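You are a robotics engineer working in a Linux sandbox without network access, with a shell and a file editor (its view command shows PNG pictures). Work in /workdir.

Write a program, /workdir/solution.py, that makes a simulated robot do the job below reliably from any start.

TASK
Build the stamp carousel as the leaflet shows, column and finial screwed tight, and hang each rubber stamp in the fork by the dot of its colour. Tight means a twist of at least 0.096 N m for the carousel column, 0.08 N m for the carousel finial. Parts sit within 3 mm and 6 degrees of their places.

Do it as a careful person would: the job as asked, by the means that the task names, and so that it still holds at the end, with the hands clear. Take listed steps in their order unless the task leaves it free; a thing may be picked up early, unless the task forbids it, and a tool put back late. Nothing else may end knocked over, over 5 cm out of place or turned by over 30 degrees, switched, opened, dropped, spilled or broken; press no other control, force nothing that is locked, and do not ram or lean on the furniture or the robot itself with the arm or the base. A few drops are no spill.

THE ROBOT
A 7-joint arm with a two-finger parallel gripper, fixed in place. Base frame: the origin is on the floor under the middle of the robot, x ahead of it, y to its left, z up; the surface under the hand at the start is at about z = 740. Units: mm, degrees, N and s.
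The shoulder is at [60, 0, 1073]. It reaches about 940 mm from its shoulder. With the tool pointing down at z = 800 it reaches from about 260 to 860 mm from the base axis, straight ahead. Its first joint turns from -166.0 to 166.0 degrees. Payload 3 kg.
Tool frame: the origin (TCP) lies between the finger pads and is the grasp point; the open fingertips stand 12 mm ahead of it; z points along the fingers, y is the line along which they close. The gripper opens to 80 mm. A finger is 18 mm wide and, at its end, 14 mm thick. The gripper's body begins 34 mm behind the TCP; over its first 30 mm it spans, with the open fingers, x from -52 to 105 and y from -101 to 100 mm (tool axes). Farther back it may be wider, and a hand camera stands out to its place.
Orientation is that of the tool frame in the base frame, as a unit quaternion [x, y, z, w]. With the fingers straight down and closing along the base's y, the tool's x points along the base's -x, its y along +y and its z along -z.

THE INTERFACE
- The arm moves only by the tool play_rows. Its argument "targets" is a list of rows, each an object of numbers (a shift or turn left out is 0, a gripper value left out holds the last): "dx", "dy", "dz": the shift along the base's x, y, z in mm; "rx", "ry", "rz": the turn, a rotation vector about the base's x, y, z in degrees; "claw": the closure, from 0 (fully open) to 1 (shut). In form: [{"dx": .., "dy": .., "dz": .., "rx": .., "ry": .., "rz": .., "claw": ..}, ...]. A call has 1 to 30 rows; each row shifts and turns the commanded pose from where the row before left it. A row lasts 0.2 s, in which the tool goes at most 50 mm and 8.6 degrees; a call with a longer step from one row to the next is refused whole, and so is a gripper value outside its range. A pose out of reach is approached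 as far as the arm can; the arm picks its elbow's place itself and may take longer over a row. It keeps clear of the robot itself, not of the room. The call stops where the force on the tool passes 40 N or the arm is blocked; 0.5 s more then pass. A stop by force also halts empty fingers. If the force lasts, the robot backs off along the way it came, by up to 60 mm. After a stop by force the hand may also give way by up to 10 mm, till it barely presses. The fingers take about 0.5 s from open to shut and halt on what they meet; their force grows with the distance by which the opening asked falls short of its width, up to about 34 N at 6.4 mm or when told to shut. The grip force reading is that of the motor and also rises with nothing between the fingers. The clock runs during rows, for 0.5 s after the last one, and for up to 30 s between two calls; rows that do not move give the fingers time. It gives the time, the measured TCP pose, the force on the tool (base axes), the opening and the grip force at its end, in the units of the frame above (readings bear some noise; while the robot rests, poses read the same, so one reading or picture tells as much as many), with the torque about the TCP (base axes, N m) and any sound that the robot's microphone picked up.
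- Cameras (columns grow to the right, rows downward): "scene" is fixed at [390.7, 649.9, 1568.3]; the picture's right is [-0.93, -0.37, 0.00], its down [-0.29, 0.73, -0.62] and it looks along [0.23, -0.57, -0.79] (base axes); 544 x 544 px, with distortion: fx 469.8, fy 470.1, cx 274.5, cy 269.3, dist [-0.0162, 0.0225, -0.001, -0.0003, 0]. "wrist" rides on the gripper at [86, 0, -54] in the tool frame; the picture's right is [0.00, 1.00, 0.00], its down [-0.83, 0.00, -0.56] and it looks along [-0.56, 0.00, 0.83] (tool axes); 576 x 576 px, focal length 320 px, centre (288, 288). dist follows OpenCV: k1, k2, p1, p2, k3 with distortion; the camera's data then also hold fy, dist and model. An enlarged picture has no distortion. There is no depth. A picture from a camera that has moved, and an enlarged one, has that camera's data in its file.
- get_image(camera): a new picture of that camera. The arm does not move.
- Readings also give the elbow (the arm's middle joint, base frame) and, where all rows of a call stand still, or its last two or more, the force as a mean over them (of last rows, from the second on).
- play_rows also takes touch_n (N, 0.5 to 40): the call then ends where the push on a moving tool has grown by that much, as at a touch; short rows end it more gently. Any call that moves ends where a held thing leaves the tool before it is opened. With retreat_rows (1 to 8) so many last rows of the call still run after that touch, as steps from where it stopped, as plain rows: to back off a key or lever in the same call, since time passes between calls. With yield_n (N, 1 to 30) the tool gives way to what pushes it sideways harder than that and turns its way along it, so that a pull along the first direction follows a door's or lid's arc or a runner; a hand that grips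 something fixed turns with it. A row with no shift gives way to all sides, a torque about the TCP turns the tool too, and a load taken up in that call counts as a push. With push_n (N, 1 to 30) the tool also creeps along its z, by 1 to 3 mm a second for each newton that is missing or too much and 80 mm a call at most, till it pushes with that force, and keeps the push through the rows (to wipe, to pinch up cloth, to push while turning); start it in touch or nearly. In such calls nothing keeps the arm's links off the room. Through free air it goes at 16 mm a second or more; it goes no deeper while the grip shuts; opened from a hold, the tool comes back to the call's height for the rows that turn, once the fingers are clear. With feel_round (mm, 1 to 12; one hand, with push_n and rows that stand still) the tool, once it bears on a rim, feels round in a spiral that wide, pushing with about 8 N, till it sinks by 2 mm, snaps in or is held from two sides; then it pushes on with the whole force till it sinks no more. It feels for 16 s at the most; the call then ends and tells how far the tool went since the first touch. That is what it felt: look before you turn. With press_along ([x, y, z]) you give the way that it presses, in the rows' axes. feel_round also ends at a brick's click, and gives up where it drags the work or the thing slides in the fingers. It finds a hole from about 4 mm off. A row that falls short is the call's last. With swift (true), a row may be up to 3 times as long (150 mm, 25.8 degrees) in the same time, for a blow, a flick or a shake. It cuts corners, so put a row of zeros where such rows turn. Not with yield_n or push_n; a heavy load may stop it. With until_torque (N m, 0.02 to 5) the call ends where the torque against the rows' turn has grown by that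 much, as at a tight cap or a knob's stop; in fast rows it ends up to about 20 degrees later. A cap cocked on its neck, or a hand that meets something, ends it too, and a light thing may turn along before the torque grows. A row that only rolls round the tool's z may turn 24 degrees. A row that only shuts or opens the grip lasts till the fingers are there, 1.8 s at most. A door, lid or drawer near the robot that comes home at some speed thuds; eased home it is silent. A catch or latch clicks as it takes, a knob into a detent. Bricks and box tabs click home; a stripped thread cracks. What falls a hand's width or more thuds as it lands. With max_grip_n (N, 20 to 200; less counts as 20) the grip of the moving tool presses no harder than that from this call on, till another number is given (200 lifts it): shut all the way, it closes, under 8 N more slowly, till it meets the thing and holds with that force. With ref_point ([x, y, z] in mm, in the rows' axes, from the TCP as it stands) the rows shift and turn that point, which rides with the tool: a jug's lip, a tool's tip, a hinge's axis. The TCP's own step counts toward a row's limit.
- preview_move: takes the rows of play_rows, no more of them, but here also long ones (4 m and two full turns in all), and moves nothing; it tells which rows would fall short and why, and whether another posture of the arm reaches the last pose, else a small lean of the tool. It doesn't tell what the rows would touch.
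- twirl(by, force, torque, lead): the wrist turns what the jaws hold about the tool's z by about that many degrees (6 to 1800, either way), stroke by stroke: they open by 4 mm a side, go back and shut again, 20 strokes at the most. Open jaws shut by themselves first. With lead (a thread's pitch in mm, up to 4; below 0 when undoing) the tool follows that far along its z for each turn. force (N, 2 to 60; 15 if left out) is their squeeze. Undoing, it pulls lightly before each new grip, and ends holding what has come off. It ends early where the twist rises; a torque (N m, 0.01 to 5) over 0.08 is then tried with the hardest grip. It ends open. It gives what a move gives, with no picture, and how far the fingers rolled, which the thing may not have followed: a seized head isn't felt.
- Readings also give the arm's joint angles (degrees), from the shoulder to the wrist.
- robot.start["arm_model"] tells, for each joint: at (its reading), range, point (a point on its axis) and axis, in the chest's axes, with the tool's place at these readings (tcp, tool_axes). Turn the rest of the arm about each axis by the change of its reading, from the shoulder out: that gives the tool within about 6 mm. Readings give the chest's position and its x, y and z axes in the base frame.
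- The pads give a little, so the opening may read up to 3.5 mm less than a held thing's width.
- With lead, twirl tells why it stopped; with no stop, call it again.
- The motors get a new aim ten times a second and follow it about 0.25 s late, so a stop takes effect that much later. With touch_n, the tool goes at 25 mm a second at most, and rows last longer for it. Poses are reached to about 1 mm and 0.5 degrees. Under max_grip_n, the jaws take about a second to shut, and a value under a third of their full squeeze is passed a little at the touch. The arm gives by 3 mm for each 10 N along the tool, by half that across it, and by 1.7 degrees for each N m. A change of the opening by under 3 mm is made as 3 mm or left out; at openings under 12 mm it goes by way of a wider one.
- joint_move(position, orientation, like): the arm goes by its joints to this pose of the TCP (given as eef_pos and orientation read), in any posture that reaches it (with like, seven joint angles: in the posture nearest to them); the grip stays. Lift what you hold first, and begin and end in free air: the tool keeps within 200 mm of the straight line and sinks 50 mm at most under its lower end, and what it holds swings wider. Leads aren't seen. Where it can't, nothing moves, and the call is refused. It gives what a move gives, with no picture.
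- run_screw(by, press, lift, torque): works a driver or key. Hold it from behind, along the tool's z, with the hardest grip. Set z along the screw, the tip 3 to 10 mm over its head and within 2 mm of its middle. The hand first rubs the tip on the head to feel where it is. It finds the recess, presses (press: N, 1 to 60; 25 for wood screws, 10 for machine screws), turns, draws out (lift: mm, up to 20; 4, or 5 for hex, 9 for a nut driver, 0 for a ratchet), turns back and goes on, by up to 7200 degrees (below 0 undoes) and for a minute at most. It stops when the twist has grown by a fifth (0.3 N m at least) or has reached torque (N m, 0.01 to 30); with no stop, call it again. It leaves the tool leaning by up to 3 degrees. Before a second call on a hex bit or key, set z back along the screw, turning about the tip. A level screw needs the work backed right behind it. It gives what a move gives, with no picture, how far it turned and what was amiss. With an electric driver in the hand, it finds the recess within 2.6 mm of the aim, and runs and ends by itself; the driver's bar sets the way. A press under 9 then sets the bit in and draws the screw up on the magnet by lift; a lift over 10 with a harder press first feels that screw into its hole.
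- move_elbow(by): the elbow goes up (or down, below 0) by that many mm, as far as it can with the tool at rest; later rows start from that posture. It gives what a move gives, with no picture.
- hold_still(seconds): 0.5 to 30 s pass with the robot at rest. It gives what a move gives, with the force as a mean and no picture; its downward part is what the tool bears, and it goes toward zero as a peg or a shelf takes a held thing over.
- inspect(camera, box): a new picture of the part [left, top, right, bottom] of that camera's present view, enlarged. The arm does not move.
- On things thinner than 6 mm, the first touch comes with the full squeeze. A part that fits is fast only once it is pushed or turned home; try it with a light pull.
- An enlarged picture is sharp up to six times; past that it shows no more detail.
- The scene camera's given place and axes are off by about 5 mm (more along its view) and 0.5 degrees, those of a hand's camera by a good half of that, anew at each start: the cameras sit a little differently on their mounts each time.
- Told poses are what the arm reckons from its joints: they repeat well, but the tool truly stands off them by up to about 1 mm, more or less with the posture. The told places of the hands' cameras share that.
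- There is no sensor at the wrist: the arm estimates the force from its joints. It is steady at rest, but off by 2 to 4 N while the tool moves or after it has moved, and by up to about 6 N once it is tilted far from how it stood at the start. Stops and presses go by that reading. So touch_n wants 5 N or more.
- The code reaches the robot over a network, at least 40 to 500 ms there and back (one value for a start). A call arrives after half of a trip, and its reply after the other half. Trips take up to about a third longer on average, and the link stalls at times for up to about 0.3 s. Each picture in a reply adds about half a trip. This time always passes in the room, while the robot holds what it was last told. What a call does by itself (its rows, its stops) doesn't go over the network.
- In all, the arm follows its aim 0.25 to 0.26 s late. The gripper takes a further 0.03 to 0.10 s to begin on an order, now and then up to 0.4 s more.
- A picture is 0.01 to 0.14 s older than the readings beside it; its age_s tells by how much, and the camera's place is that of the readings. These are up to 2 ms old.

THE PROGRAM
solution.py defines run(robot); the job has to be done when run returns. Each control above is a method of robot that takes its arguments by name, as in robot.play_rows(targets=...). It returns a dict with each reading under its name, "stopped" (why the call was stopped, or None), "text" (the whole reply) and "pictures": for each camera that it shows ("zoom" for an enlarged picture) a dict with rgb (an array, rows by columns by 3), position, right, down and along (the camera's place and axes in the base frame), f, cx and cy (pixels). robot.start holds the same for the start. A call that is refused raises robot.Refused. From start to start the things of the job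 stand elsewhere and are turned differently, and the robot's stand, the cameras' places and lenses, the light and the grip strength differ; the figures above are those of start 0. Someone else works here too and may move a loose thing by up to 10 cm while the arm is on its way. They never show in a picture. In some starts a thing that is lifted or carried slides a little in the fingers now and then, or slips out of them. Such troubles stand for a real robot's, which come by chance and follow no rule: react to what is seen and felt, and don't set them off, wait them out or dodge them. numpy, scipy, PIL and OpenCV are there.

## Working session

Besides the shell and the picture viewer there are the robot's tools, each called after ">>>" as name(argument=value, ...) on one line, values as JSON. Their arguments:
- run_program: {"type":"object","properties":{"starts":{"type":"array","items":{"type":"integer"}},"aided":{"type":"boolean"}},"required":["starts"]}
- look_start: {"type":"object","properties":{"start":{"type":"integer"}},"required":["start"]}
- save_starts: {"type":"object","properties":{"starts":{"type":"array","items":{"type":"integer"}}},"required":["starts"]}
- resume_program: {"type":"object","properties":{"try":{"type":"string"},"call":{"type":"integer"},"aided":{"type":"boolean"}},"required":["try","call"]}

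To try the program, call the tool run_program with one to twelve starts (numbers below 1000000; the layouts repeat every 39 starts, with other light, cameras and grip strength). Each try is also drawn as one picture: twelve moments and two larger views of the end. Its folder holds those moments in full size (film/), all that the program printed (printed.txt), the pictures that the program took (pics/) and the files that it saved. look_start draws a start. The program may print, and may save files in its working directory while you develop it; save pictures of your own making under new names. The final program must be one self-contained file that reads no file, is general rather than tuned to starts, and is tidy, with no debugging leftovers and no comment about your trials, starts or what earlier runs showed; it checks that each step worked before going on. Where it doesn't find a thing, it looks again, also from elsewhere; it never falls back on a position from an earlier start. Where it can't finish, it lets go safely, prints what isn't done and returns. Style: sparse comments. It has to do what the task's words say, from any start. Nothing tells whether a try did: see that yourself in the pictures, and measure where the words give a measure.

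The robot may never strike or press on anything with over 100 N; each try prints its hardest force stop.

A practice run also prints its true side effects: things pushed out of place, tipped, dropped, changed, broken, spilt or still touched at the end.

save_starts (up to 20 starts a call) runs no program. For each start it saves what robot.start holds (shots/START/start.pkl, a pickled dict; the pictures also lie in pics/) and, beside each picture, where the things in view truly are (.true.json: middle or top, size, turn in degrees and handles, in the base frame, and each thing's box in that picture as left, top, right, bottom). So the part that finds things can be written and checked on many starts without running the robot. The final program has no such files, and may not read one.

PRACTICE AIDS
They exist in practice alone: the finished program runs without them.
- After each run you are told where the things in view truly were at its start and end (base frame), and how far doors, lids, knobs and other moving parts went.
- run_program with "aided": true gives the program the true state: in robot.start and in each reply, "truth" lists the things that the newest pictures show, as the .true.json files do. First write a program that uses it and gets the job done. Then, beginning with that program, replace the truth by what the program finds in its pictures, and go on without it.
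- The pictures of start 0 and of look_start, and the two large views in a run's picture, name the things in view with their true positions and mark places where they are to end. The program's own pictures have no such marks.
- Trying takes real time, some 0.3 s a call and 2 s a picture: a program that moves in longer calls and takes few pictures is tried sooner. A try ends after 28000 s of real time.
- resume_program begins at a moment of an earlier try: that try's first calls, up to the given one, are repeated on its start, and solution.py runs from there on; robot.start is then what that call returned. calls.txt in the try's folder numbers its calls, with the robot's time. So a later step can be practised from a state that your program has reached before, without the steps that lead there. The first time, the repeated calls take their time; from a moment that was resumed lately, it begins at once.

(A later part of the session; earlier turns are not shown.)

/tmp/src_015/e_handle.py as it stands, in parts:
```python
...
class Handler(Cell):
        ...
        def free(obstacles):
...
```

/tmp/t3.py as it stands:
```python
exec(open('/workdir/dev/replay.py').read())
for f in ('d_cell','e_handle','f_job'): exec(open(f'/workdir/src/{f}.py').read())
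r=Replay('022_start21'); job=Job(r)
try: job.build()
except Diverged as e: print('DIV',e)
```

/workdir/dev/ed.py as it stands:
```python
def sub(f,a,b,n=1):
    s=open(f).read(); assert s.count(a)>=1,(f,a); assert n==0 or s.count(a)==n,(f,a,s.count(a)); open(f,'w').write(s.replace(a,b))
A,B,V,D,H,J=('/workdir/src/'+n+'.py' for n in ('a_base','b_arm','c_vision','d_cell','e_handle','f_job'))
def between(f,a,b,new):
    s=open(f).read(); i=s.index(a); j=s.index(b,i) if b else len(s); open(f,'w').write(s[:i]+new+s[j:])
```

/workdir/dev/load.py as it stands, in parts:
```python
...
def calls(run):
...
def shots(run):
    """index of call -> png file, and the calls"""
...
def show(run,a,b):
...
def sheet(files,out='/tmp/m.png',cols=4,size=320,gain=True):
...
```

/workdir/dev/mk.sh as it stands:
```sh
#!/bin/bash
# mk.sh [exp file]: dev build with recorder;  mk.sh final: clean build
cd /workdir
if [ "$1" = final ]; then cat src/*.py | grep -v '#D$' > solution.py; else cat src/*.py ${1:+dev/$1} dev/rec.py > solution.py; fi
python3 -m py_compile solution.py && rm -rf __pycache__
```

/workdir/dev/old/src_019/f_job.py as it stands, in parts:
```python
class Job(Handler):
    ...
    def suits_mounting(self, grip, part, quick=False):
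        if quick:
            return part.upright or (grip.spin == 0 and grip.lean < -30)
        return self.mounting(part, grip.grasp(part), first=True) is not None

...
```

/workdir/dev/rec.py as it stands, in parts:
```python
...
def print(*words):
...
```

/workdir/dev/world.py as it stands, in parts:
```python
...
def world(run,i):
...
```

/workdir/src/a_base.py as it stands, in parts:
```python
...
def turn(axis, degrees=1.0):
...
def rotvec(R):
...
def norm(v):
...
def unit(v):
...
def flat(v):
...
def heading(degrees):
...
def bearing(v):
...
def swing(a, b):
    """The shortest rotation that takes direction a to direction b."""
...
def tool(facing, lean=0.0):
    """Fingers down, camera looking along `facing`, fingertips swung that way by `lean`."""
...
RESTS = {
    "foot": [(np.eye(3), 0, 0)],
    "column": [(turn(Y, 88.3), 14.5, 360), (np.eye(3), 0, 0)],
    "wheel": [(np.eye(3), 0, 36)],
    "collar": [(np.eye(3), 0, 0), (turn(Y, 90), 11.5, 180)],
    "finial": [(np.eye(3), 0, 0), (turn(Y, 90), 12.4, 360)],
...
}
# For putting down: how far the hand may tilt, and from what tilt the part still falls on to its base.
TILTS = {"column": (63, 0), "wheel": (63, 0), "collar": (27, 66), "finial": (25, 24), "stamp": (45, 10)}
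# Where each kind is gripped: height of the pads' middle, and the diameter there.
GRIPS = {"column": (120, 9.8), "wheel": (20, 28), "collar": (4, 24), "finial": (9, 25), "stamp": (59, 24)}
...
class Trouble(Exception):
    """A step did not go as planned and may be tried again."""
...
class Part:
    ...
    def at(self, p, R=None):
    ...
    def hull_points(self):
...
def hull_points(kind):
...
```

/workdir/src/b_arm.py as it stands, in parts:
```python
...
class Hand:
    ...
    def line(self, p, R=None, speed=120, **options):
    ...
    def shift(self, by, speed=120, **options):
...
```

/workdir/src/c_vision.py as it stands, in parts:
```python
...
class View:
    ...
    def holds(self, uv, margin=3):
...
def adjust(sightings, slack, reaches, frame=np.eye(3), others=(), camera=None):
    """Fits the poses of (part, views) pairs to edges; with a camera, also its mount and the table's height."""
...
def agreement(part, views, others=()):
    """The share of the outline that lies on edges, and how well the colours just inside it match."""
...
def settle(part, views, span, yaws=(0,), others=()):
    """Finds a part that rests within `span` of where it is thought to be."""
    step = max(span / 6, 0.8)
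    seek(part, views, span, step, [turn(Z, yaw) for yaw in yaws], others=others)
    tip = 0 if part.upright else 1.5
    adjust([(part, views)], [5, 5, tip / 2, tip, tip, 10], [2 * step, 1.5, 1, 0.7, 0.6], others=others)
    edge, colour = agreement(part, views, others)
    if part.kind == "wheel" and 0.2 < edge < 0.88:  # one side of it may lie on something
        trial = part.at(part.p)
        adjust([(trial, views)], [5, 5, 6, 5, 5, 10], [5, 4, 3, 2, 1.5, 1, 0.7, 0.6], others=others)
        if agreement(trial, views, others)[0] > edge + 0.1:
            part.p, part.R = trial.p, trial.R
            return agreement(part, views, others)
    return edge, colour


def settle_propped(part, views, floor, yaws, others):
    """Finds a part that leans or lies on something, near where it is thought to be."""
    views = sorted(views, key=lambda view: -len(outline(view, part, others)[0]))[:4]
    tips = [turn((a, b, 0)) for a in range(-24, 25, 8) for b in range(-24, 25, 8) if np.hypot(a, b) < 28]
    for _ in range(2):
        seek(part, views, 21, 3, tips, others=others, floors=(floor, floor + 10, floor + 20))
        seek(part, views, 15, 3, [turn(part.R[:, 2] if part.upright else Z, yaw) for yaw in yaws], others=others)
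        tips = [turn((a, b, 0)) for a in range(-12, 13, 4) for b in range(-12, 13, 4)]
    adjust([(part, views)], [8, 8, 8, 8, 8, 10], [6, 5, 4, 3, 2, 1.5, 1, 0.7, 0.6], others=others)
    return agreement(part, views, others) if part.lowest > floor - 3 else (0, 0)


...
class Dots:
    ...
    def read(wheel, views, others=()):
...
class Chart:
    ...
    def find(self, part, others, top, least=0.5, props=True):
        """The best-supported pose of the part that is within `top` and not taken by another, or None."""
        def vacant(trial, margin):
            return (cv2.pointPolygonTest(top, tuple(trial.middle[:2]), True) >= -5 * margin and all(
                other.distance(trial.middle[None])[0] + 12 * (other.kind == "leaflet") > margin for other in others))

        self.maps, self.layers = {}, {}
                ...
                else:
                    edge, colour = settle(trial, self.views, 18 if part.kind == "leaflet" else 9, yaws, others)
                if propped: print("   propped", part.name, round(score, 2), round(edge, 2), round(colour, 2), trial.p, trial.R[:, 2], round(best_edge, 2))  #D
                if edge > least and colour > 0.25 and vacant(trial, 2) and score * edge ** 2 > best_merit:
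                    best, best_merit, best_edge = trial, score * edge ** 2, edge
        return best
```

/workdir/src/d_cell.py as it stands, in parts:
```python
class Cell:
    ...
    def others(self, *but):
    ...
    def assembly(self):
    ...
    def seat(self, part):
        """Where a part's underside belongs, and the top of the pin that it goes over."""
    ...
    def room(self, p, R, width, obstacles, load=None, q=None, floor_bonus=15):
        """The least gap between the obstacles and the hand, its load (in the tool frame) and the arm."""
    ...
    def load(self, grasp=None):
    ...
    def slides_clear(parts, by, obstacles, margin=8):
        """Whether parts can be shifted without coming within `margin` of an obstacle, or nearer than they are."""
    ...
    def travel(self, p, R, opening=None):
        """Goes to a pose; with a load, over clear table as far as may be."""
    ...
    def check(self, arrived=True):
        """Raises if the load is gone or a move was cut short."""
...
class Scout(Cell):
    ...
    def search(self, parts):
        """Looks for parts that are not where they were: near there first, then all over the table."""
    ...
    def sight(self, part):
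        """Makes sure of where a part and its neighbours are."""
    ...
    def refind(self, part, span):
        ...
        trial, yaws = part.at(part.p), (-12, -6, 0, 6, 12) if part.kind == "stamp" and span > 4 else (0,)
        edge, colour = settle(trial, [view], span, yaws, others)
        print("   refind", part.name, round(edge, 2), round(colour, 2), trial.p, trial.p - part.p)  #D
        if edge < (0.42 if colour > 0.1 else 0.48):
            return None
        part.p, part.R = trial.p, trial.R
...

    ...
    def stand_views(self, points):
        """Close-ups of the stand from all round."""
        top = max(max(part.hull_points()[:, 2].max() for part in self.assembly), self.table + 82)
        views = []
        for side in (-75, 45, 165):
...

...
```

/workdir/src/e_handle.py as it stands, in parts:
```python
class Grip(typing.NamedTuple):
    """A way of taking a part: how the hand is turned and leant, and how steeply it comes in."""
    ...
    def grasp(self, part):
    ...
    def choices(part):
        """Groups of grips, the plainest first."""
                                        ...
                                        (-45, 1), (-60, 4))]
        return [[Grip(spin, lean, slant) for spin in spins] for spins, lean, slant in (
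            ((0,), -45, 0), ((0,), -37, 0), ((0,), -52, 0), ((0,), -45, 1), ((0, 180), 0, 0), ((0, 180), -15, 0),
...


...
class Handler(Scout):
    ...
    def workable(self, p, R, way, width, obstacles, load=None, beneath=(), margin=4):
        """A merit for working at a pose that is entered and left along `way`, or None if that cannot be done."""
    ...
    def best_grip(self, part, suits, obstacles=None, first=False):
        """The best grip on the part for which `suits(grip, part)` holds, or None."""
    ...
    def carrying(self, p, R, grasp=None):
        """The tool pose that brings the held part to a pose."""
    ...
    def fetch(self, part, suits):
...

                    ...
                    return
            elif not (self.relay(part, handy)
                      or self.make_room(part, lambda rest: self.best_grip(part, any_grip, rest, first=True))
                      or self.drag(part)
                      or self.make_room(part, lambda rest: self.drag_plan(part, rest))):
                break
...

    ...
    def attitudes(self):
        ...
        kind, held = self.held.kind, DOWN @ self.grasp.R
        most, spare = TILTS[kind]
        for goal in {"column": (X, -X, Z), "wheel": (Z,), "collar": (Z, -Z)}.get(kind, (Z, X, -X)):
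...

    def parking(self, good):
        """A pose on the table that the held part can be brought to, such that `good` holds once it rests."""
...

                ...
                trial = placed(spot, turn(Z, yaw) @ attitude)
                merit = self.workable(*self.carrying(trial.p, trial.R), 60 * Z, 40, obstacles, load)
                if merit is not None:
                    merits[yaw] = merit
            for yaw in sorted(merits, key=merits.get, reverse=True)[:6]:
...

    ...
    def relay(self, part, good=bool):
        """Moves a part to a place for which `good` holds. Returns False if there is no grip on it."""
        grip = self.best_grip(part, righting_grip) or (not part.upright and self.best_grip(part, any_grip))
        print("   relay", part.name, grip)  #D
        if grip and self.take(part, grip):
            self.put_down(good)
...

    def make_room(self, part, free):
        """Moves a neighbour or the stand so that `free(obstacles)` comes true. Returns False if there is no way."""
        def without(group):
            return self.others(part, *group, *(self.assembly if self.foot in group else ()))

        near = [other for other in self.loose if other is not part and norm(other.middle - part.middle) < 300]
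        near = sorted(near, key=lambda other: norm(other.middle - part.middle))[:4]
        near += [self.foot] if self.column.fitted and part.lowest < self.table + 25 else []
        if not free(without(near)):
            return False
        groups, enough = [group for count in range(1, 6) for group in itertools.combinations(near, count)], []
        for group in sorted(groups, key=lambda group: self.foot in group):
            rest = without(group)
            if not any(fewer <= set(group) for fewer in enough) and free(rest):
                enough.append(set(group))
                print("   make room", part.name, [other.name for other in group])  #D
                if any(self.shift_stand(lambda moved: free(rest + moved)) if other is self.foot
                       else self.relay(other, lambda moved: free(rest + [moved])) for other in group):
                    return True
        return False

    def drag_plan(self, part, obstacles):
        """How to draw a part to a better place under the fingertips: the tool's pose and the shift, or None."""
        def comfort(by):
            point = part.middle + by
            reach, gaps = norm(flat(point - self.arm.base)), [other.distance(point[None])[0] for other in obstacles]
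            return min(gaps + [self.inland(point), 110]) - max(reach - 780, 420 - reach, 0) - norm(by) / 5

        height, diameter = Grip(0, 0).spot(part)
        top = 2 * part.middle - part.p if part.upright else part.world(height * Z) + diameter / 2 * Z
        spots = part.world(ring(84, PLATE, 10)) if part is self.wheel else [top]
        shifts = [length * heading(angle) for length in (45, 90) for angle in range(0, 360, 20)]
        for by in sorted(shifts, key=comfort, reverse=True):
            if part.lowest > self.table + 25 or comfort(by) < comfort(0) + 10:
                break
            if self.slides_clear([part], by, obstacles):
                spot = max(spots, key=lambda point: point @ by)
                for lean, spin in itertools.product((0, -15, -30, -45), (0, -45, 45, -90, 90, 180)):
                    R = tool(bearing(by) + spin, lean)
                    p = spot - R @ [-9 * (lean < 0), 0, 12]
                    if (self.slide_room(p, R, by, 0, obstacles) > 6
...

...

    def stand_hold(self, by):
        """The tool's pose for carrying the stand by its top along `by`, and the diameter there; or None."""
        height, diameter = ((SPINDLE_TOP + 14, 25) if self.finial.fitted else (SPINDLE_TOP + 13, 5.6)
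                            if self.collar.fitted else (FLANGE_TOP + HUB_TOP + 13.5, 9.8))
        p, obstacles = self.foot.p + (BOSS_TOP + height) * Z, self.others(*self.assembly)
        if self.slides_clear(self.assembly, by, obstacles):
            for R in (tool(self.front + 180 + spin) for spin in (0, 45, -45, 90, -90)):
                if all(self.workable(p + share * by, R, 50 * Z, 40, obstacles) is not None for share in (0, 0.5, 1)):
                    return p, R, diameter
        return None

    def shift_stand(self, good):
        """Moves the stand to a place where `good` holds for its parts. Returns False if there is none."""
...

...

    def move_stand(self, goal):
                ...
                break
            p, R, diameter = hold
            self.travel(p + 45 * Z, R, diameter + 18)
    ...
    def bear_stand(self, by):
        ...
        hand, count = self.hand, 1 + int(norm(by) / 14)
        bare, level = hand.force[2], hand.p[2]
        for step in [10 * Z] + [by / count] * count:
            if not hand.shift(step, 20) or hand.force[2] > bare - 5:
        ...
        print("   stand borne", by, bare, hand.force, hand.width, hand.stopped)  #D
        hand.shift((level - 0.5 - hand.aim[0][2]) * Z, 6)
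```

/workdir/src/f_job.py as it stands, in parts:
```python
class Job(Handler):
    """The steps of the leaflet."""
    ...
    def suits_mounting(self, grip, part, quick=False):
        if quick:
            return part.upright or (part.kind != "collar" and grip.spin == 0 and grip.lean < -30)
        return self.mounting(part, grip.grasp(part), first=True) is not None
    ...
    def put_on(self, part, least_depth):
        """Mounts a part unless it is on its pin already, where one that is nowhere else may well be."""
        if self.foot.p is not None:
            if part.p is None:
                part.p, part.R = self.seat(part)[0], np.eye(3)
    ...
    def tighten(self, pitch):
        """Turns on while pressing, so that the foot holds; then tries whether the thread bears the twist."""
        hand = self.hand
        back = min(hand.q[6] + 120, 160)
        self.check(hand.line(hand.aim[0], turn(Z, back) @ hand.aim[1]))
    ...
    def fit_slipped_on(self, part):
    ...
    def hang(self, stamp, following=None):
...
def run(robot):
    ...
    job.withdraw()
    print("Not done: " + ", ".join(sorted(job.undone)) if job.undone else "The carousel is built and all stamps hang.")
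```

```bash
cd /workdir && export OMP_NUM_THREADS=1 && python3 - <<'E' | cut -c1-170
exec(open('dev/load.py').read())
import os
for run in sorted(os.listdir('runs')):
    if run[:3] in ('017','018','019','020','021','022') and os.path.exists(f'runs/{run}/calls.pkl'):
        C=calls(run); f=[r['finger_force'] for n,kw,r in C if isinstance(r,dict) and 'finger_force' in r and 20<r['width']<26 and r['finger_force']>10]
        print(run[4:],round(np.median(f)) if f else None,end='; ')
E
```

```text
start28 25; start27 23; start28 25; start3 34; start10 29; start37 39; start38 22; start6 38; start7 36; start8 29; start11 None; start12 20; start37 39; start38 22; star
```

```bash
cd /workdir && export OMP_NUM_THREADS=1 && python3 - <<'E'
exec(open('dev/ed.py').read())
# tilted wheel, only once the camera is known
between(V,'''    edge, colour = agreement(part, views, others)
    if part.kind == "wheel" and 0.2''','def settle_propped','''    return agreement(part, views, others)


def settle_wheel(wheel, views, fit, others):
    """Improves a poor fit of a wheel that has one side on something."""
    trial = wheel.at(wheel.p)
    if 0.2 < fit[0] < 0.88:
        adjust([(trial, views)], [5, 5, 6, 5, 5, 10], [5, 4, 3, 2, 1.5, 1, 0.7, 0.6], others=others)
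        tilted = agreement(trial, views, others)
        if tilted[0] > fit[0] + 0.1:
            wheel.p, wheel.R, fit = trial.p, trial.R, tilted
    return fit


''')
sub(V,'''9, yaws, others)
                if propped: print''','''9, yaws, others)
                    if props and part.kind == "wheel":
                        edge, colour = settle_wheel(trial, self.views, (edge, colour), others)
                if propped: print''')
sub(D,'''        edge, colour = settle(trial, [view], span, yaws, others)
''','''        edge, colour = settle(trial, [view], span, yaws, others)
        if part is self.wheel:
            edge, colour = settle_wheel(trial, [view], (edge, colour), others)
''')
# putting down
between(A,'# For putting down:','# Where each kind is gripped','''# From what tilt a part that is let go still rocks on to its base.
ROCKS = {"finial": 20, "stamp": 10}
''')
between(H,'''        most, spare = TILTS[kind]''','    def parking','''        for goal in {"column": (X, -X, Z), "wheel": (Z,), "collar": (Z,)}.get(kind, (Z, X, -X)):
            tilt = rotvec(swing(held[:, 2], goal))
            for short in sorted({0, ROCKS.get(kind, 0) * goal[2]}):
                if 0 <= norm(tilt) - short < 63:
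                    yield turn(unit(tilt), norm(tilt) - short) @ held, turn(tilt) @ held

''')
sub(H,'''                merit = self.workable(*self.carrying(trial.p, trial.R), 60 * Z, 40, obstacles, load)
                if merit is not None:
''','''                pose = self.carrying(trial.p, trial.R)
                merit = self.workable(*pose, 60 * Z, 40, obstacles, load)
                if merit is not None and self.room(*pose, 40, [], floor_bonus=2) > 0:
''')
sub(H,'''        return [[Grip(spin, lean, slant) for spin in spins] for spins, lean, slant in (''','''        if part.kind == "collar":
            return []
        return [[Grip(spin, lean, slant) for spin in spins] for spins, lean, slant in (''')
sub(J,'part.upright or (part.kind != "collar" and grip.spin == 0 and grip.lean < -30)','part.upright or (grip.spin == 0 and grip.lean < -30)')
sub(H,'''            elif not (self.relay(part, handy)
                      or self.make_room(part, lambda rest: self.best_grip(part, any_grip, rest, first=True))
''','''            elif not (self.relay(part, handy)
                      or self.make_room(part, lambda rest: self.best_grip(part, any_grip, rest, first=True)
                                        or self.topple_plan(part, rest))
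''')
sub(H,'''        """Moves a part to a place for which `good` holds. Returns False if there is no grip on it."""
''','''        """Moves a part to a place for which `good` holds. Returns False if there is no grip on it."""
        if part.form == "collar on edge":
            return self.topple(part)
''')
between(H,'    def make_room','    def drag_plan','''    def make_room(self, part, free):
        """Moves a neighbour, the wheel or the stand so that `free(obstacles)` comes true. False if there is no way."""
        def without(group):
            return self.others(part, *group, *(self.assembly[0 if self.finial.fitted else 2:] if stand in group else ()))

        def clear(other, rest):
            if other is not stand:
                return self.relay(other, lambda moved: free(rest + [moved]))
            return self.shift_stand(lambda moved: free(rest + moved)) if self.finial.fitted else self.take_off_wheel()

        stand = self.wheel if self.wheel.fitted and part.lowest < self.table + 25 else None
        near = [other for other in self.loose if other is not part and norm(other.middle - part.middle) < 300]
        near = sorted(near, key=lambda other: norm(other.middle - part.middle))[:4] + [stand] * bool(stand)
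        if not free(without(near)):
            return False
        groups, enough = [group for count in range(1, 6) for group in itertools.combinations(near, count)], []
        for group in sorted(groups, key=lambda group: stand in group):
            rest = without(group)
            if not any(fewer <= set(group) for fewer in enough) and free(rest):
                enough.append(set(group))
                print("   make room", part.name, [other.name for other in group])  #D
                if any(clear(other, rest) for other in group):
                    return True
        return False

    def take_off_wheel(self):
        for part in (self.collar, self.wheel):
            if part.fitted:
                part.fitted = False
                self.relay(part)
        raise Trouble("the wheel had to come off again")

    def topple_plan(self, part, obstacles):
        """How to nudge a collar that stands on its edge: the tool's pose and the shift, or None."""
        ways = itertools.product((0, -20, -40), range(0, 360, 45), (1, -1)) if part.form == "collar on edge" else ()
        for lean, spin, side in ways:
            R, by = tool(bearing(part.p - self.arm.base) + spin, lean), 28 * side * unit(flat(part.R[:, 2]))
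            p = part.middle + 4 * Z - by - R @ [-9 * (lean < 0), 0, 12]
            if all(self.workable(end, R, 70 * Z, 0, around) is not None
                   for end, around in ((p, obstacles + [part]), (p + by, obstacles))):
                return p, R, by
        return None

    def topple(self, part):
        """Lays a collar flat. Returns False if there is no way to."""
        hand, plan = self.hand, self.topple_plan(part, self.others(part))
        print("   topple", plan and plan[2])  #D
        if plan:
            p, R, by = plan
            self.travel(p + 70 * Z, R, 0)
            if hand.line(p, R, 25, touch_n=10):
                hand.shift(by, 15, touch_n=10)
            self.check(hand.shift(70 * Z, 60))
            self.search([part])
        return bool(plan)

''')
between(H,'    def stand_hold','    def shift_stand','''    def stand_hold(self, by):
        """The tool's pose for carrying the stand by its finial along `by`, or None."""
        p, obstacles = self.seat(self.finial)[0] + 14 * Z, self.others(*self.assembly)
        if self.slides_clear(self.assembly, by, obstacles):
            for R in (tool(self.front + 180 + spin) for spin in (0, 45, -45, 90, -90)):
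                if all(self.workable(p + share * by, R, 50 * Z, 40, obstacles) is not None for share in (0, 0.5, 1)):
                    return p, R
        return None

''')
sub(H,'''        hand = self.hand
        self.stand_home = self''','''        hand, diameter = self.hand, GRIPS["finial"][1]
        self.stand_home = self''')
sub(H,'p, R, diameter = hold','p, R = hold')
sub(H,'''        bare, level = hand.force[2], hand.p[2]
''','''        bare = hand.force[2]
''')
sub(H,'''        hand.shift((level - 0.5 - hand.aim[0][2]) * Z, 6)''','''        hand.shift(-10 * Z, 6, touch_n=max(bare - hand.force[2], 0) + 6)''')
sub(J,'''        if self.foot.p is not None:
            if part.p is None:''','''        below = {self.collar: self.wheel, self.finial: self.collar}.get(part)
        if below and not below.fitted:
            self.fit_slipped_on(below)
        if self.foot.p is not None:
            if part.p is None:''')
sub(J,'''    print("Not done: " + ", ".join(sorted(job.undone)) if job.undone else "The carousel is built and all stamps hang.")''',
'''    undone = [part.name for part in job.parts if part.name in job.undone or not (part.fitted or part.kind in ("leaflet", "foot"))]
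    print("Not done: " + ", ".join(undone) if undone else "The carousel is built and all stamps hang.")''')
E
grep -n "assembly" src/d_cell.py | head -4; dev/mk.sh hyb.py; python3 /tmp/t3.py | tail -5 | cut -c1-130
cat > /tmp/t4.py <<'E'
exec(open('/workdir/dev/world.py').read())
job,T=world('022_start22',30)
for part,rests in ((job.stamps[0],RESTS['stamp']),(job.finial,RESTS['finial']),(job.collar,RESTS['collar'][:1]),(job.column,RESTS['column']),(job.wheel,RESTS['wheel'])):
    for k,(att,lift,_) in enumerate(rests):
        part.R=turn(Z,180)@att; part.p=np.array([600,400,740.+lift])
        out=[]
        for group in Grip.choices(part):
            g=group[0] if not part.upright else group[11]
            job.held,job.grasp=part,g.grasp(part); goal=job.parking(bool)
            out.append(f"{g.spin}/{g.lean}:"+('-' if goal is None else '%.0f'%np.degrees(np.arccos(min(goal.R[2,2],1)))))
        job.held=job.grasp=None
        print(part.kind,k,*out)
E
python3 /tmp/t4.py
```

```text
22:    def assembly(self):
27:        return self.others(self.leaflet, *self.assembly)
45:        """Brings all of the assembly into line with a part of it that was seen."""
48:        for part in self.assembly:
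   propped column 0.49 -0.12 0.0 [1042.82  299.79  762.65] [-1.    0.07 -0.05] 0.81
   propped column 0.46 0.13 0.59 [599.19  97.9  816.4 ] [ 0.93  0.14 -0.34] 0.81
   locate column [610.57 100.   775.76] [0.34 0.04 0.94]
Trying again: a move was cut short: it fell short
DIV 83 hold_still joint_move
stamp 0 0/0:0 0/-12:0 0/-22:0 0/-32:0 0/-42:0 0/-52:0 0/25:0 0/-45:0 0/-60:0
stamp 1 0/-45:0 0/-37:0 0/-52:0 0/-45:0 0/0:90 0/-15:90 0/15:90 0/-30:10 180/-45:90 0/30:90
stamp 2 0/-45:10 0/-37:10 0/-52:0 0/-45:10 0/0:90 0/-15:90 0/15:90 0/-30:90 180/-45:90 0/30:-
finial 0 0/0:0 0/-12:0 0/-22:0 0/-32:0 0/-42:0 0/-52:0 0/25:0 0/-45:0 0/-60:20
finial 1 0/-45:20 0/-37:90 0/-52:20 0/-45:20 0/0:90 0/-15:90 0/15:90 0/-30:90 180/-45:90 0/30:90
collar 0 0/0:0 0/-12:0 0/-22:0 0/-32:0 0/-42:0 0/-52:0 0/25:0 0/-45:0 0/-60:-
column 0 0/-45:90 0/-37:90 0/-52:90 0/-45:90 0/0:90 0/-15:90 0/15:90 0/-30:90 180/-45:90 0/30:90
column 1 0/0:0 0/-12:0 0/-22:0 0/-32:0 0/-42:0 0/-52:0 0/25:0 0/-45:0 0/-60:90
wheel 0 0/0:0 0/-12:0 0/-22:0 0/-32:0 0/-42:0 0/-52:0 0/25:0 0/-45:0 0/-60:-
```

```bash
cd /workdir && export OMP_NUM_THREADS=1 && python3 - <<'E'
exec(open('dev/ed.py').read())
sub(H,'''            return self.others(part, *group, *(self.assembly[0 if self.finial.fitted else 2:] if stand in group else ()))
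''','''            along = () if stand not in group else self.assembly if self.finial.fitted else [self.collar]
            return self.others(part, *group, *along)
''')
E
dev/mk.sh hyb.py
```

```text
(no output)
```

>>> resume_program(try="022_start21", call=72, aided=true)

```text
start 21: the program ran to its end; ended at 168 s after 31 calls; force stops 0; side effects: none; picture: runs/027_start21/film.png
truly, at the start (base frame, mm): carousel wheel middle [672.0, 419.0, 755.0], turned 69.0 degrees; brass collar middle [394.0, 388.0, 744.0], turned -129.0 degrees; red rubber stamp middle [717.0, -337.0, 776.0], turned 169.0 degrees; orange rubber stamp middle [699.0, -62.0, 776.0], turned 73.0 degrees; yellow rubber stamp middle [458.0, -38.0, 776.0], turned -130.0 degrees; green rubber stamp middle [568.0, -220.0, 776.0], turned 135.0 degrees; blue rubber stamp middle [651.0, -174.0, 776.0], turned -136.0 degrees; purple rubber stamp middle [712.0, -184.0, 776.0], turned -62.0 degrees; pink rubber stamp middle [404.0, -252.0, 776.0], turned -103.0 degrees; brown rubber stamp middle [679.0, -391.0, 776.0], turned 175.0 degrees; black rubber stamp middle [597.0, -287.0, 776.0], turned 9.0 degrees; white rubber stamp middle [557.0, -65.0, 776.0], turned 115.0 degrees; carousel column middle [408.0, 182.0, 757.0], turned -158.0 degrees; carousel finial middle [397.0, 271.0, 755.0], turned 97.0 degrees; carousel foot middle [610.0, 100.0, 761.0], turned -90.0 degrees
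truly, at the end (base frame, mm): carousel wheel middle [672.0, 419.0, 755.0], turned 69.0 degrees; brass collar middle [394.0, 388.0, 744.0], turned -129.0 degrees; red rubber stamp middle [717.0, -337.0, 776.0], turned 169.0 degrees; orange rubber stamp middle [699.0, -62.0, 776.0], turned 73.0 degrees; yellow rubber stamp middle [458.0, -38.0, 776.0], turned -130.0 degrees; green rubber stamp middle [568.0, -220.0, 776.0], turned 135.0 degrees; blue rubber stamp middle [651.0, -174.0, 776.0], turned -136.0 degrees; purple rubber stamp middle [712.0, -184.0, 776.0], turned -62.0 degrees; pink rubber stamp middle [404.0, -252.0, 776.0], turned -103.0 degrees; brown rubber stamp middle [679.0, -391.0, 776.0], turned 175.0 degrees; black rubber stamp middle [597.0, -287.0, 776.0], turned 9.0 degrees; white rubber stamp middle [557.0, -65.0, 776.0], turned 115.0 degrees; carousel column middle [635.0, 104.0, 847.0], turned -7.0 degrees; carousel finial middle [397.0, 271.0, 755.0], turned 97.0 degrees; carousel foot middle [610.0, 100.0, 761.0], turned -90.0 degrees; carousel leaflet middle [946.0, 149.0, 873.0], turned -88.0 degrees
[13] Trying again: the stand cannot be looked at
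[16] Trying again: the stand cannot be looked at
[31] END column False
[31] CAPPED
[31] cpu 26 calls 31
```

>>> resume_program(try="022_start22", call=320, aided=true)

```text
start 22: the program ran to its end; ended at 943 s after 107 calls; force stops 0; side effects: none; picture: runs/028_start22/film.png
truly, at the start (base frame, mm): carousel wheel middle [689.0, 382.0, 755.0], turned -7.0 degrees; brass collar middle [507.0, 144.0, 744.0], turned -29.0 degrees; red rubber stamp middle [495.0, -120.0, 776.0], turned -119.0 degrees; orange rubber stamp middle [662.0, -184.0, 776.0], turned 177.0 degrees; yellow rubber stamp middle [617.0, -39.0, 776.0], turned -152.0 degrees; green rubber stamp middle [712.0, -6.0, 776.0], turned -38.0 degrees; blue rubber stamp middle [754.0, -57.0, 776.0], turned -6.0 degrees; purple rubber stamp middle [669.0, -126.0, 776.0], turned 25.0 degrees; pink rubber stamp middle [378.0, -277.0, 776.0], turned 49.0 degrees; brown rubber stamp middle [578.0, -288.0, 776.0], turned 33.0 degrees; black rubber stamp middle [512.0, -293.0, 776.0], turned -104.0 degrees; white rubber stamp middle [466.0, -51.0, 776.0], turned 69.0 degrees; carousel column middle [406.0, 201.0, 757.0], turned -88.0 degrees; carousel finial middle [540.0, 239.0, 755.0], turned 33.0 degrees; carousel foot middle [610.0, 100.0, 761.0], turned -90.0 degrees
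truly, at the end (base frame, mm): carousel wheel middle [610.0, 99.0, 883.0], turned -6.0 degrees; brass collar middle [610.0, 99.0, 903.0], turned -1.0 degrees; red rubber stamp middle [495.0, -120.0, 776.0], turned -119.0 degrees; orange rubber stamp middle [662.0, -184.0, 776.0], turned 177.0 degrees; yellow rubber stamp middle [714.0, -299.0, 776.0], turned -70.0 degrees; green rubber stamp middle [764.0, -147.0, 776.0], turned -30.0 degrees; blue rubber stamp middle [754.0, -57.0, 776.0], turned -6.0 degrees; purple rubber stamp middle [669.0, -126.0, 776.0], turned 25.0 degrees; pink rubber stamp middle [378.0, -277.0, 776.0], turned 49.0 degrees; brown rubber stamp middle [578.0, -288.0, 776.0], turned 33.0 degrees; black rubber stamp middle [512.0, -293.0, 776.0], turned -104.0 degrees; white rubber stamp middle [466.0, -51.0, 776.0], turned 69.0 degrees; carousel column middle [610.0, 100.0, 843.0], turned 1.0 degrees; carousel finial middle [540.0, 239.0, 755.0], turned 33.0 degrees; carousel foot middle [610.0, 100.0, 761.0], turned -90.0 degrees; carousel leaflet middle [932.0, 130.0, 873.0], turned -86.0 degrees
[28] Trying again: the collar did not stay on the stand
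[107] END collar True
[107] CAPPED
[107] cpu 33 calls 107
```

>>> resume_program(try="022_start38", call=237, aided=true)

```text
start 38: the program ran to its end; ended at 810 s after 134 calls; force stops 0; side effects: none; picture: runs/029_start38/film.png
truly, at the start (base frame, mm): carousel wheel middle [313.0, 783.0, 755.0], turned -58.0 degrees; brass collar middle [494.0, 716.0, 744.0], turned 147.0 degrees; red rubber stamp middle [705.0, 259.0, 776.0], turned -67.0 degrees; orange rubber stamp middle [689.0, 497.0, 776.0], turned -15.0 degrees; yellow rubber stamp middle [621.0, 470.0, 776.0], turned 106.0 degrees; green rubber stamp middle [577.0, 269.0, 776.0], turned -42.0 degrees; blue rubber stamp middle [679.0, 401.0, 776.0], turned 103.0 degrees; purple rubber stamp middle [625.0, 311.0, 776.0], turned -79.0 degrees; pink rubber stamp middle [527.0, 112.0, 776.0], turned 4.0 degrees; brown rubber stamp middle [662.0, 175.0, 776.0], turned -26.0 degrees; black rubber stamp middle [766.0, 350.0, 776.0], turned 24.0 degrees; white rubber stamp middle [438.0, 232.0, 776.0], turned -152.0 degrees; carousel column middle [358.0, 412.0, 757.0], turned 55.0 degrees; carousel finial middle [200.0, 538.0, 755.0], turned 147.0 degrees; carousel foot middle [502.0, 502.0, 761.0], turned -45.0 degrees
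truly, at the end (base frame, mm): carousel wheel middle [503.0, 502.0, 883.0], turned 30.0 degrees; brass collar middle [503.0, 502.0, 903.0], turned -54.0 degrees; red rubber stamp middle [705.0, 259.0, 776.0], turned -67.0 degrees; yellow rubber stamp middle [274.0, 338.0, 776.0], turned -110.0 degrees; green rubber stamp middle [577.0, 269.0, 776.0], turned -42.0 degrees; blue rubber stamp middle [679.0, 401.0, 776.0], turned 103.0 degrees; purple rubber stamp middle [625.0, 311.0, 776.0], turned -79.0 degrees; pink rubber stamp middle [527.0, 112.0, 776.0], turned 4.0 degrees; brown rubber stamp middle [662.0, 175.0, 776.0], turned -26.0 degrees; black rubber stamp middle [766.0, 350.0, 776.0], turned 24.0 degrees; white rubber stamp middle [438.0, 232.0, 776.0], turned -152.0 degrees; carousel column middle [503.0, 502.0, 844.0], turned 172.0 degrees; carousel finial middle [200.0, 538.0, 755.0], turned 147.0 degrees; carousel foot middle [503.0, 502.0, 761.0], turned -45.0 degrees; carousel leaflet middle [761.0, 669.0, 873.0], turned -37.0 degrees
[134] END collar True
[134] CAPPED
[134] cpu 30 calls 134
```

```bash
cd /workdir && export OMP_NUM_THREADS=1 && python3 - <<'E'
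exec(open('dev/ed.py').read())
sub(D,'''        top = max(max(part.hull_points()[:, 2].max() for part in self.assembly), self.table + 82)
''','''        near = [part for part in self.others(self.leaflet) if norm(flat(part.middle - self.foot.p)) < 130]
        top = max([part.hull_points()[:, 2].max() for part in near] + [self.table + 82])
''')
E
dev/mk.sh hyb.py; grep -v "propped\|^\[0\]" runs/029_start38/log.txt | cut -c1-120 | head -14
```

```text
[10]    locate collar [450.7  718.42 749.89] [-0.31  0.95 -0.02]
[19]    look column 0.65 [503.32 502.15 767.44] [0.27 0.03 0.53] [-0. -0.  1.]
[22]    topple [-8.67 26.63  0.  ]
[37]    locate collar [444.18 737.74 738.91] [-0.  0.  1.]
[40]    fetch wheel [313.39 782.61 738.91] [-0.  0.  1.] Grip(spin=-60, lean=-12, slant=0)
[45]    refind wheel 0.93 0.88 [313.37 782.28 738.91] [-0.01 -0.33  0.  ]
[49]    refind wheel 0.91 0.76 [313.02 782.68 738.91] [-0.35  0.4   0.  ]
[54]    grasp wheel 0 0.89 [-0.02 -0.13  0.05] [-0.22 -0.09 -0.08]
[54]    via [282.02 695.44 738.91] 881.6621036762622
[61]    grasp wheel 0 0.91 [-0.14  0.64 -0.22] [ 0.08 -0.11 -0.02]
[64]    grasp wheel 0 0.92 [-0.08 -0.07 -0.05] [-0.03  0.02  0.08]
[69]    grasp wheel 0 0.85 [ 0.18  0.16 -0.29] [-0.02  0.07  0.05]
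[69]    mount wheel [ -0.14  -0.06 -50.01] [-1.   1.  -2.8] 
[82]    look wheel 0.88 [503.42 502.08 867.36] [ 0.1  -0.07 -0.14] [-0.  0.  1.]
```

>>> resume_program(try="022_start21", call=72, aided=true)

```text
start 21: the program ran to its end; ended at 409 s after 91 calls; force stops 0; side effects: none; picture: runs/030_start21/film.png
truly, at the start (base frame, mm): carousel wheel middle [672.0, 419.0, 755.0], turned 69.0 degrees; brass collar middle [394.0, 388.0, 744.0], turned -129.0 degrees; red rubber stamp middle [717.0, -337.0, 776.0], turned 169.0 degrees; orange rubber stamp middle [699.0, -62.0, 776.0], turned 73.0 degrees; yellow rubber stamp middle [458.0, -38.0, 776.0], turned -130.0 degrees; green rubber stamp middle [568.0, -220.0, 776.0], turned 135.0 degrees; blue rubber stamp middle [651.0, -174.0, 776.0], turned -136.0 degrees; purple rubber stamp middle [712.0, -184.0, 776.0], turned -62.0 degrees; pink rubber stamp middle [404.0, -252.0, 776.0], turned -103.0 degrees; brown rubber stamp middle [679.0, -391.0, 776.0], turned 175.0 degrees; black rubber stamp middle [597.0, -287.0, 776.0], turned 9.0 degrees; white rubber stamp middle [557.0, -65.0, 776.0], turned 115.0 degrees; carousel column middle [408.0, 182.0, 757.0], turned -158.0 degrees; carousel finial middle [397.0, 271.0, 755.0], turned 97.0 degrees; carousel foot middle [610.0, 100.0, 761.0], turned -90.0 degrees
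truly, at the end (base frame, mm): carousel wheel middle [672.0, 419.0, 755.0], turned 69.0 degrees; brass collar middle [394.0, 388.0, 744.0], turned -129.0 degrees; red rubber stamp middle [717.0, -337.0, 776.0], turned 169.0 degrees; orange rubber stamp middle [699.0, -62.0, 776.0], turned 73.0 degrees; yellow rubber stamp middle [458.0, -38.0, 776.0], turned -130.0 degrees; green rubber stamp middle [568.0, -220.0, 776.0], turned 135.0 degrees; blue rubber stamp middle [651.0, -174.0, 776.0], turned -136.0 degrees; purple rubber stamp middle [712.0, -184.0, 776.0], turned -62.0 degrees; pink rubber stamp middle [404.0, -252.0, 776.0], turned -103.0 degrees; brown rubber stamp middle [679.0, -391.0, 776.0], turned 175.0 degrees; black rubber stamp middle [597.0, -287.0, 776.0], turned 9.0 degrees; white rubber stamp middle [557.0, -65.0, 776.0], turned 115.0 degrees; carousel column middle [609.0, 101.0, 843.0], turned -38.0 degrees; carousel finial middle [397.0, 271.0, 755.0], turned 97.0 degrees; carousel foot middle [609.0, 101.0, 761.0], turned -93.0 degrees; carousel leaflet middle [946.0, 149.0, 873.0], turned -88.0 degrees
[91] END column True
[91] CAPPED
[91] cpu 24 calls 91
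```

```bash
cd /workdir && cat > dev/under.py <<'E'


_clear = Job.clear_round_stand


def _hide(self):
    self.tries = getattr(self, 'tries', 0) + 1
    _clear(self)
    if self.tries < 3:
        part, side = [(self.finial, 60), (self.stamps[1], 170)][self.tries - 1]
        self.free_spots = lambda p: [flat(self.foot.p) + self.table * Z + 88 * heading(self.front + side)]
        self.sight(part); self.relay(part)
        del self.free_spots
        print('HID', part.name, part.p)


Job.clear_round_stand = _hide
E
dev/mk.sh under.py
```

```text
(no output)
```

>>> run_program(starts=[12], aided=true)

```text
start 12: the program ran to its end; ended at 1944 s after 995 calls; force stops 0; side effects: none; picture: runs/031_start12/film.png
truly, at the start (base frame, mm): carousel wheel middle [676.0, 472.0, 755.0], turned 80.0 degrees; brass collar middle [537.0, 56.0, 744.0], turned 23.0 degrees; red rubber stamp middle [608.0, -195.0, 776.0], turned -72.0 degrees; orange rubber stamp middle [706.0, -159.0, 776.0], turned 119.0 degrees; yellow rubber stamp middle [632.0, 39.0, 776.0], turned 140.0 degrees; green rubber stamp middle [703.0, 43.0, 776.0], turned -56.0 degrees; blue rubber stamp middle [625.0, -32.0, 776.0], turned -178.0 degrees; purple rubber stamp middle [732.0, -70.0, 776.0], turned 147.0 degrees; pink rubber stamp middle [541.0, -200.0, 776.0], turned 144.0 degrees; brown rubber stamp middle [632.0, -325.0, 776.0], turned -85.0 degrees; black rubber stamp middle [752.0, -230.0, 776.0], turned -130.0 degrees; white rubber stamp middle [481.0, -28.0, 776.0], turned -49.0 degrees; carousel column middle [480.0, 193.0, 757.0], turned 145.0 degrees; carousel finial middle [638.0, 278.0, 755.0], turned 139.0 degrees; carousel foot middle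 [660.0, 150.0, 761.0], turned -90.0 degrees
truly, at the end (base frame, mm): carousel wheel middle [660.0, 149.0, 883.0], turned -164.0 degrees; brass collar middle [660.0, 149.0, 903.0], turned 123.0 degrees; red rubber stamp middle [638.0, 227.0, 861.0], turned -164.0 degrees; orange rubber stamp middle [597.0, 200.0, 861.0], turned -130.0 degrees; yellow rubber stamp middle [579.0, 153.0, 861.0], turned -94.0 degrees; green rubber stamp middle [593.0, 104.0, 861.0], turned -56.0 degrees; blue rubber stamp middle [633.0, 72.0, 861.0], turned -20.0 degrees; purple rubber stamp middle [683.0, 70.0, 861.0], turned 16.0 degrees; pink rubber stamp middle [725.0, 99.0, 861.0], turned 49.0 degrees; brown rubber stamp middle [743.0, 146.0, 861.0], turned 88.0 degrees; black rubber stamp middle [729.0, 195.0, 861.0], turned 124.0 degrees; white rubber stamp middle [688.0, 225.0, 861.0], turned 160.0 degrees; carousel column middle [660.0, 149.0, 843.0], turned -24.0 degrees; carousel finial middle [660.0, 149.0, 923.0], turned 21.0 degrees; carousel foot middle [660.0, 149.0, 761.0], turned -90.0 degrees
[236] HID finial [383.87 518.32 740.1 ]
[329] Trying again: the collar does not go on its pin
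[994] The carousel is built and all stamps hang.
[995] V col 843/0 whe 883/0 col 903/0 fin 923/0
[995] V r 80.7..83.1 z 861..861 yaw -3..0 tilt 0 forks 6.5 5.5 9.5 8.5 7.5 4.5 3.5 2.5 1.5 0.5
[995] cpu 62 calls 995
```

```bash
cd /workdir && export OMP_NUM_THREADS=1 && awk '/^\[(19[0-9]|2[0-3][0-9]|3[0-6][0-9])\]/' runs/031_start12/log.txt | cut -c1-150 | head -60
```

```text
[191]    relay finial Grip(spin=165, lean=0, slant=0)
[196]    refind finial 0.62 0.58 [637.02 277.2  740.1 ] [ 0.75 -0.81  0.  ]
[200]    refind finial 0.71 0.34 [636.76 276.97 740.1 ] [-0.25 -0.23 -0.  ]
[205]    grasp finial 0 0.87 [-0.79  0.03 -0.08] [ 0.   -2.55  0.03]
[205]    park finial [455.01 503.64 740.1 ] [-0. -0.  1.]
[210]    grasp finial 0 0.87 [0.43 0.19 0.29] [-0.03 -0.   -0.12]
[220]    relay finial Grip(spin=-135, lean=0, slant=0)
[225]    refind finial 0.0 0.0 [449.68 498.31 740.1 ] [-5.33 -5.33  0.  ]
[236]    locate finial [383.87 518.32 740.1 ] [-0. -0.  1.]
[236] HID finial [383.87 518.32 740.1 ]
[239]    fetch wheel [675.44 471.83 740.1 ] [-0.  0.  1.] Grip(spin=90, lean=0, slant=0)
[302]    refind collar 0.71 0.48 [536.09  59.83 740.1 ] [ 0.12 -0.58 -0.  ]
[307]    grasp collar 0 0.84 [-0.87  0.42  0.15] [-0.    1.46 -0.1 ]
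[311]    grasp collar 0 0.8 [-0.22 -0.01  0.8 ] [-0.04  1.48  0.19]
[312]    wheel 0.88 [ 0.28  0.39 -0.04] [0.04 0.06 0.2 ] [0. 0. 1.]
[315]    grasp collar 0 0.76 [-0.58  0.08  0.56] [0.   0.15 0.01]
[315]    grasp collar 4 0.71 [ 2.05 -0.01  1.06] [ 0.04  8.94 -0.15]
[319]    grasp collar 0 0.18 [ 0.28  0.32 -0.35] [-0.02 -0.97  0.05]
[319]    grasp collar 4 0.27 [-6.11 -0.14 -1.4 ] [ -0.01 -13.28   0.01]
[320]    grasp collar 16 0.51 [-14.06   0.01  -0.69] [-0.07  3.74  0.12]
[320]    mount collar [ 6.08 10.03  1.22] [-0.4 -3.1 -0.2] 
[323]    grasp collar 0 0.54 [-0.69  0.02 -0.9 ] [-0.07 -0.81  0.37]
[323]    grasp collar 4 0.51 [-2.24  0.02 -0.19] [-0.08 -0.65  0.38]
[324]    grasp collar 16 0.56 [-14.49   0.03   7.34] [-0.14 -0.68  0.69]
[324]    mount collar [ 6.37 10.12  0.2 ] [-2.3 -2.6  8.6] 
[327]    grasp collar 0 0.5 [-0.53  0.01 -0.78] [-0.01 -0.5   0.06]
[327]    grasp collar 4 0.48 [-2.16  0.02 -0.12] [-0.08 -0.21  0.37]
[328]    grasp collar 16 0.51 [-12.37   0.     5.8 ] [-0.01 -0.41  0.06]
[328]    mount collar [ 5.08  7.19 -5.44] [-0.4 -1.7  0.3] 
[329] Trying again: the collar does not go on its pin
[343]    propped collar 0.56 -0.12 0.0 [926.41  -6.16 753.75] [ 0.38 -0.89 -0.25] 0.0
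[343]    propped collar 0.56 0.36 0.81 [405.02 219.04 771.51] [0.17 0.93 0.34] 0.0
[343]    propped collar 0.56 -0.12 0.0 [932.41  23.84 753.75] [ 0.38 -0.89 -0.25] 0.0
[343]    propped collar 0.45 -0.12 0.0 [968.17 -94.12 752.02] [-0.3  -0.95  0.1 ] 0.0
[343]    locate collar None [0.02 0.03 1.  ]
[343]    locate collar [645.92 124.92 871.96] [-0.  0.  1.]
[352]    look wheel 0.94 [660.07 149.7  868.22] [ 0.21  0.04 -0.15] [0. 0. 1.]
[355]    fetch collar [645.92 124.92 871.96] [-0.  0.  1.] Grip(spin=135, lean=0, slant=0)
[359]    refind collar 0.88 0.96 [646.32 125.04 871.96] [0.4  0.12 0.  ]
[363]    refind collar 0.82 0.89 [646.57 125.9  871.96] [0.24 0.86 0.  ]
[368]    grasp collar 0 0.68 [-1.79 -0.34  1.  ] [0.16 1.43 0.02]
[368]    grasp collar 4 0.68 [-0.66 -0.35  0.31] [0.15 2.04 0.12]
```

```bash
cd /workdir && export OMP_NUM_THREADS=1 && python3 - <<'E' | cut -c1-150
exec(open('dev/load.py').read())
show('031_start12',311,331)
F,C=shots('031_start12')
sheet([F[i] for i in (307,311,315,319,320,323,324,328)],cols=4,size=300)
E
```

```text
311 inspect 348_zoom.png
312 inspect 349_zoom.png
313 play_rows 661.2 [658.5, 145.7, 939.6] F [-0.2, -2.5, -1.1] w 23.4 q [  8  16   4 123  44  30 -86]  {}
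314 hold_still 662.5 [658.4, 145.8, 939.7] F [-0.4, -2.3, -1.0] w 23.4 q [  8  16   4 123  43  30 -86]  {'seconds': 0.5}
315 inspect 353_zoom.png
316 play_rows 664.0 [658.3, 145.8, 939.6] F [-0.4, -2.3, -1.0] w 23.4 q [  8  16   4 123  43  30 -86]  {}
317 play_rows 666.8 [657.9, 144.8, 929.9] F [0.3, -2.9, -0.5] w 21.6 q [  7  17   5 123  46  28 -88] stopped in row 10: the force on the tool changed 
318 hold_still 668.0 [657.3, 145.4, 929.9] F [-0.4, -3.1, -0.2] w 21.6 q [  8  17   4 123  45  28 -87]  {'seconds': 0.5}
319 inspect 357_zoom.png
320 inspect 358_zoom.png
321 play_rows 671.8 [657.5, 145.3, 927.7] F [-2.7, -2.7, 8.7] w 21.6 q [  8  17   5 123  45  28 -88]  {'push_n': 9, 'press_along': [0, 0, -1]}
322 hold_still 673.0 [657.7, 145.3, 927.6] F [-2.3, -2.6, 8.6] w 21.6 q [  8  17   5 123  45  28 -88]  {'seconds': 0.5}
323 inspect 361_zoom.png
324 inspect 362_zoom.png
325 play_rows 679.6 [656.4, 142.3, 921.1] F [-0.4, -1.7, 0.7] w 21.6 q [  7  18   5 123  46  28 -88] stopped in row 10: it sank and bears again, or is
326 hold_still 680.9 [656.6, 142.2, 921.1] F [-0.4, -1.7, 0.3] w 21.6 q [  7  18   5 123  46  28 -89]  {'seconds': 0.5}
327 inspect 365_zoom.png
328 inspect 366_zoom.png
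329 play_rows 684.6 [656.2, 142.0, 972.0] F [-0.8, -1.4, -0.7] w 21.6 q [  8  12   4 123  40  33 -83]  {}
330 play_rows 689.3 [657.0, 141.6, 921.1] F [0.2, -3.6, 1.7] w 21.6 q [  6  18   6 123  45  28 -88] stopped in row 12: the force on the tool changed b
```

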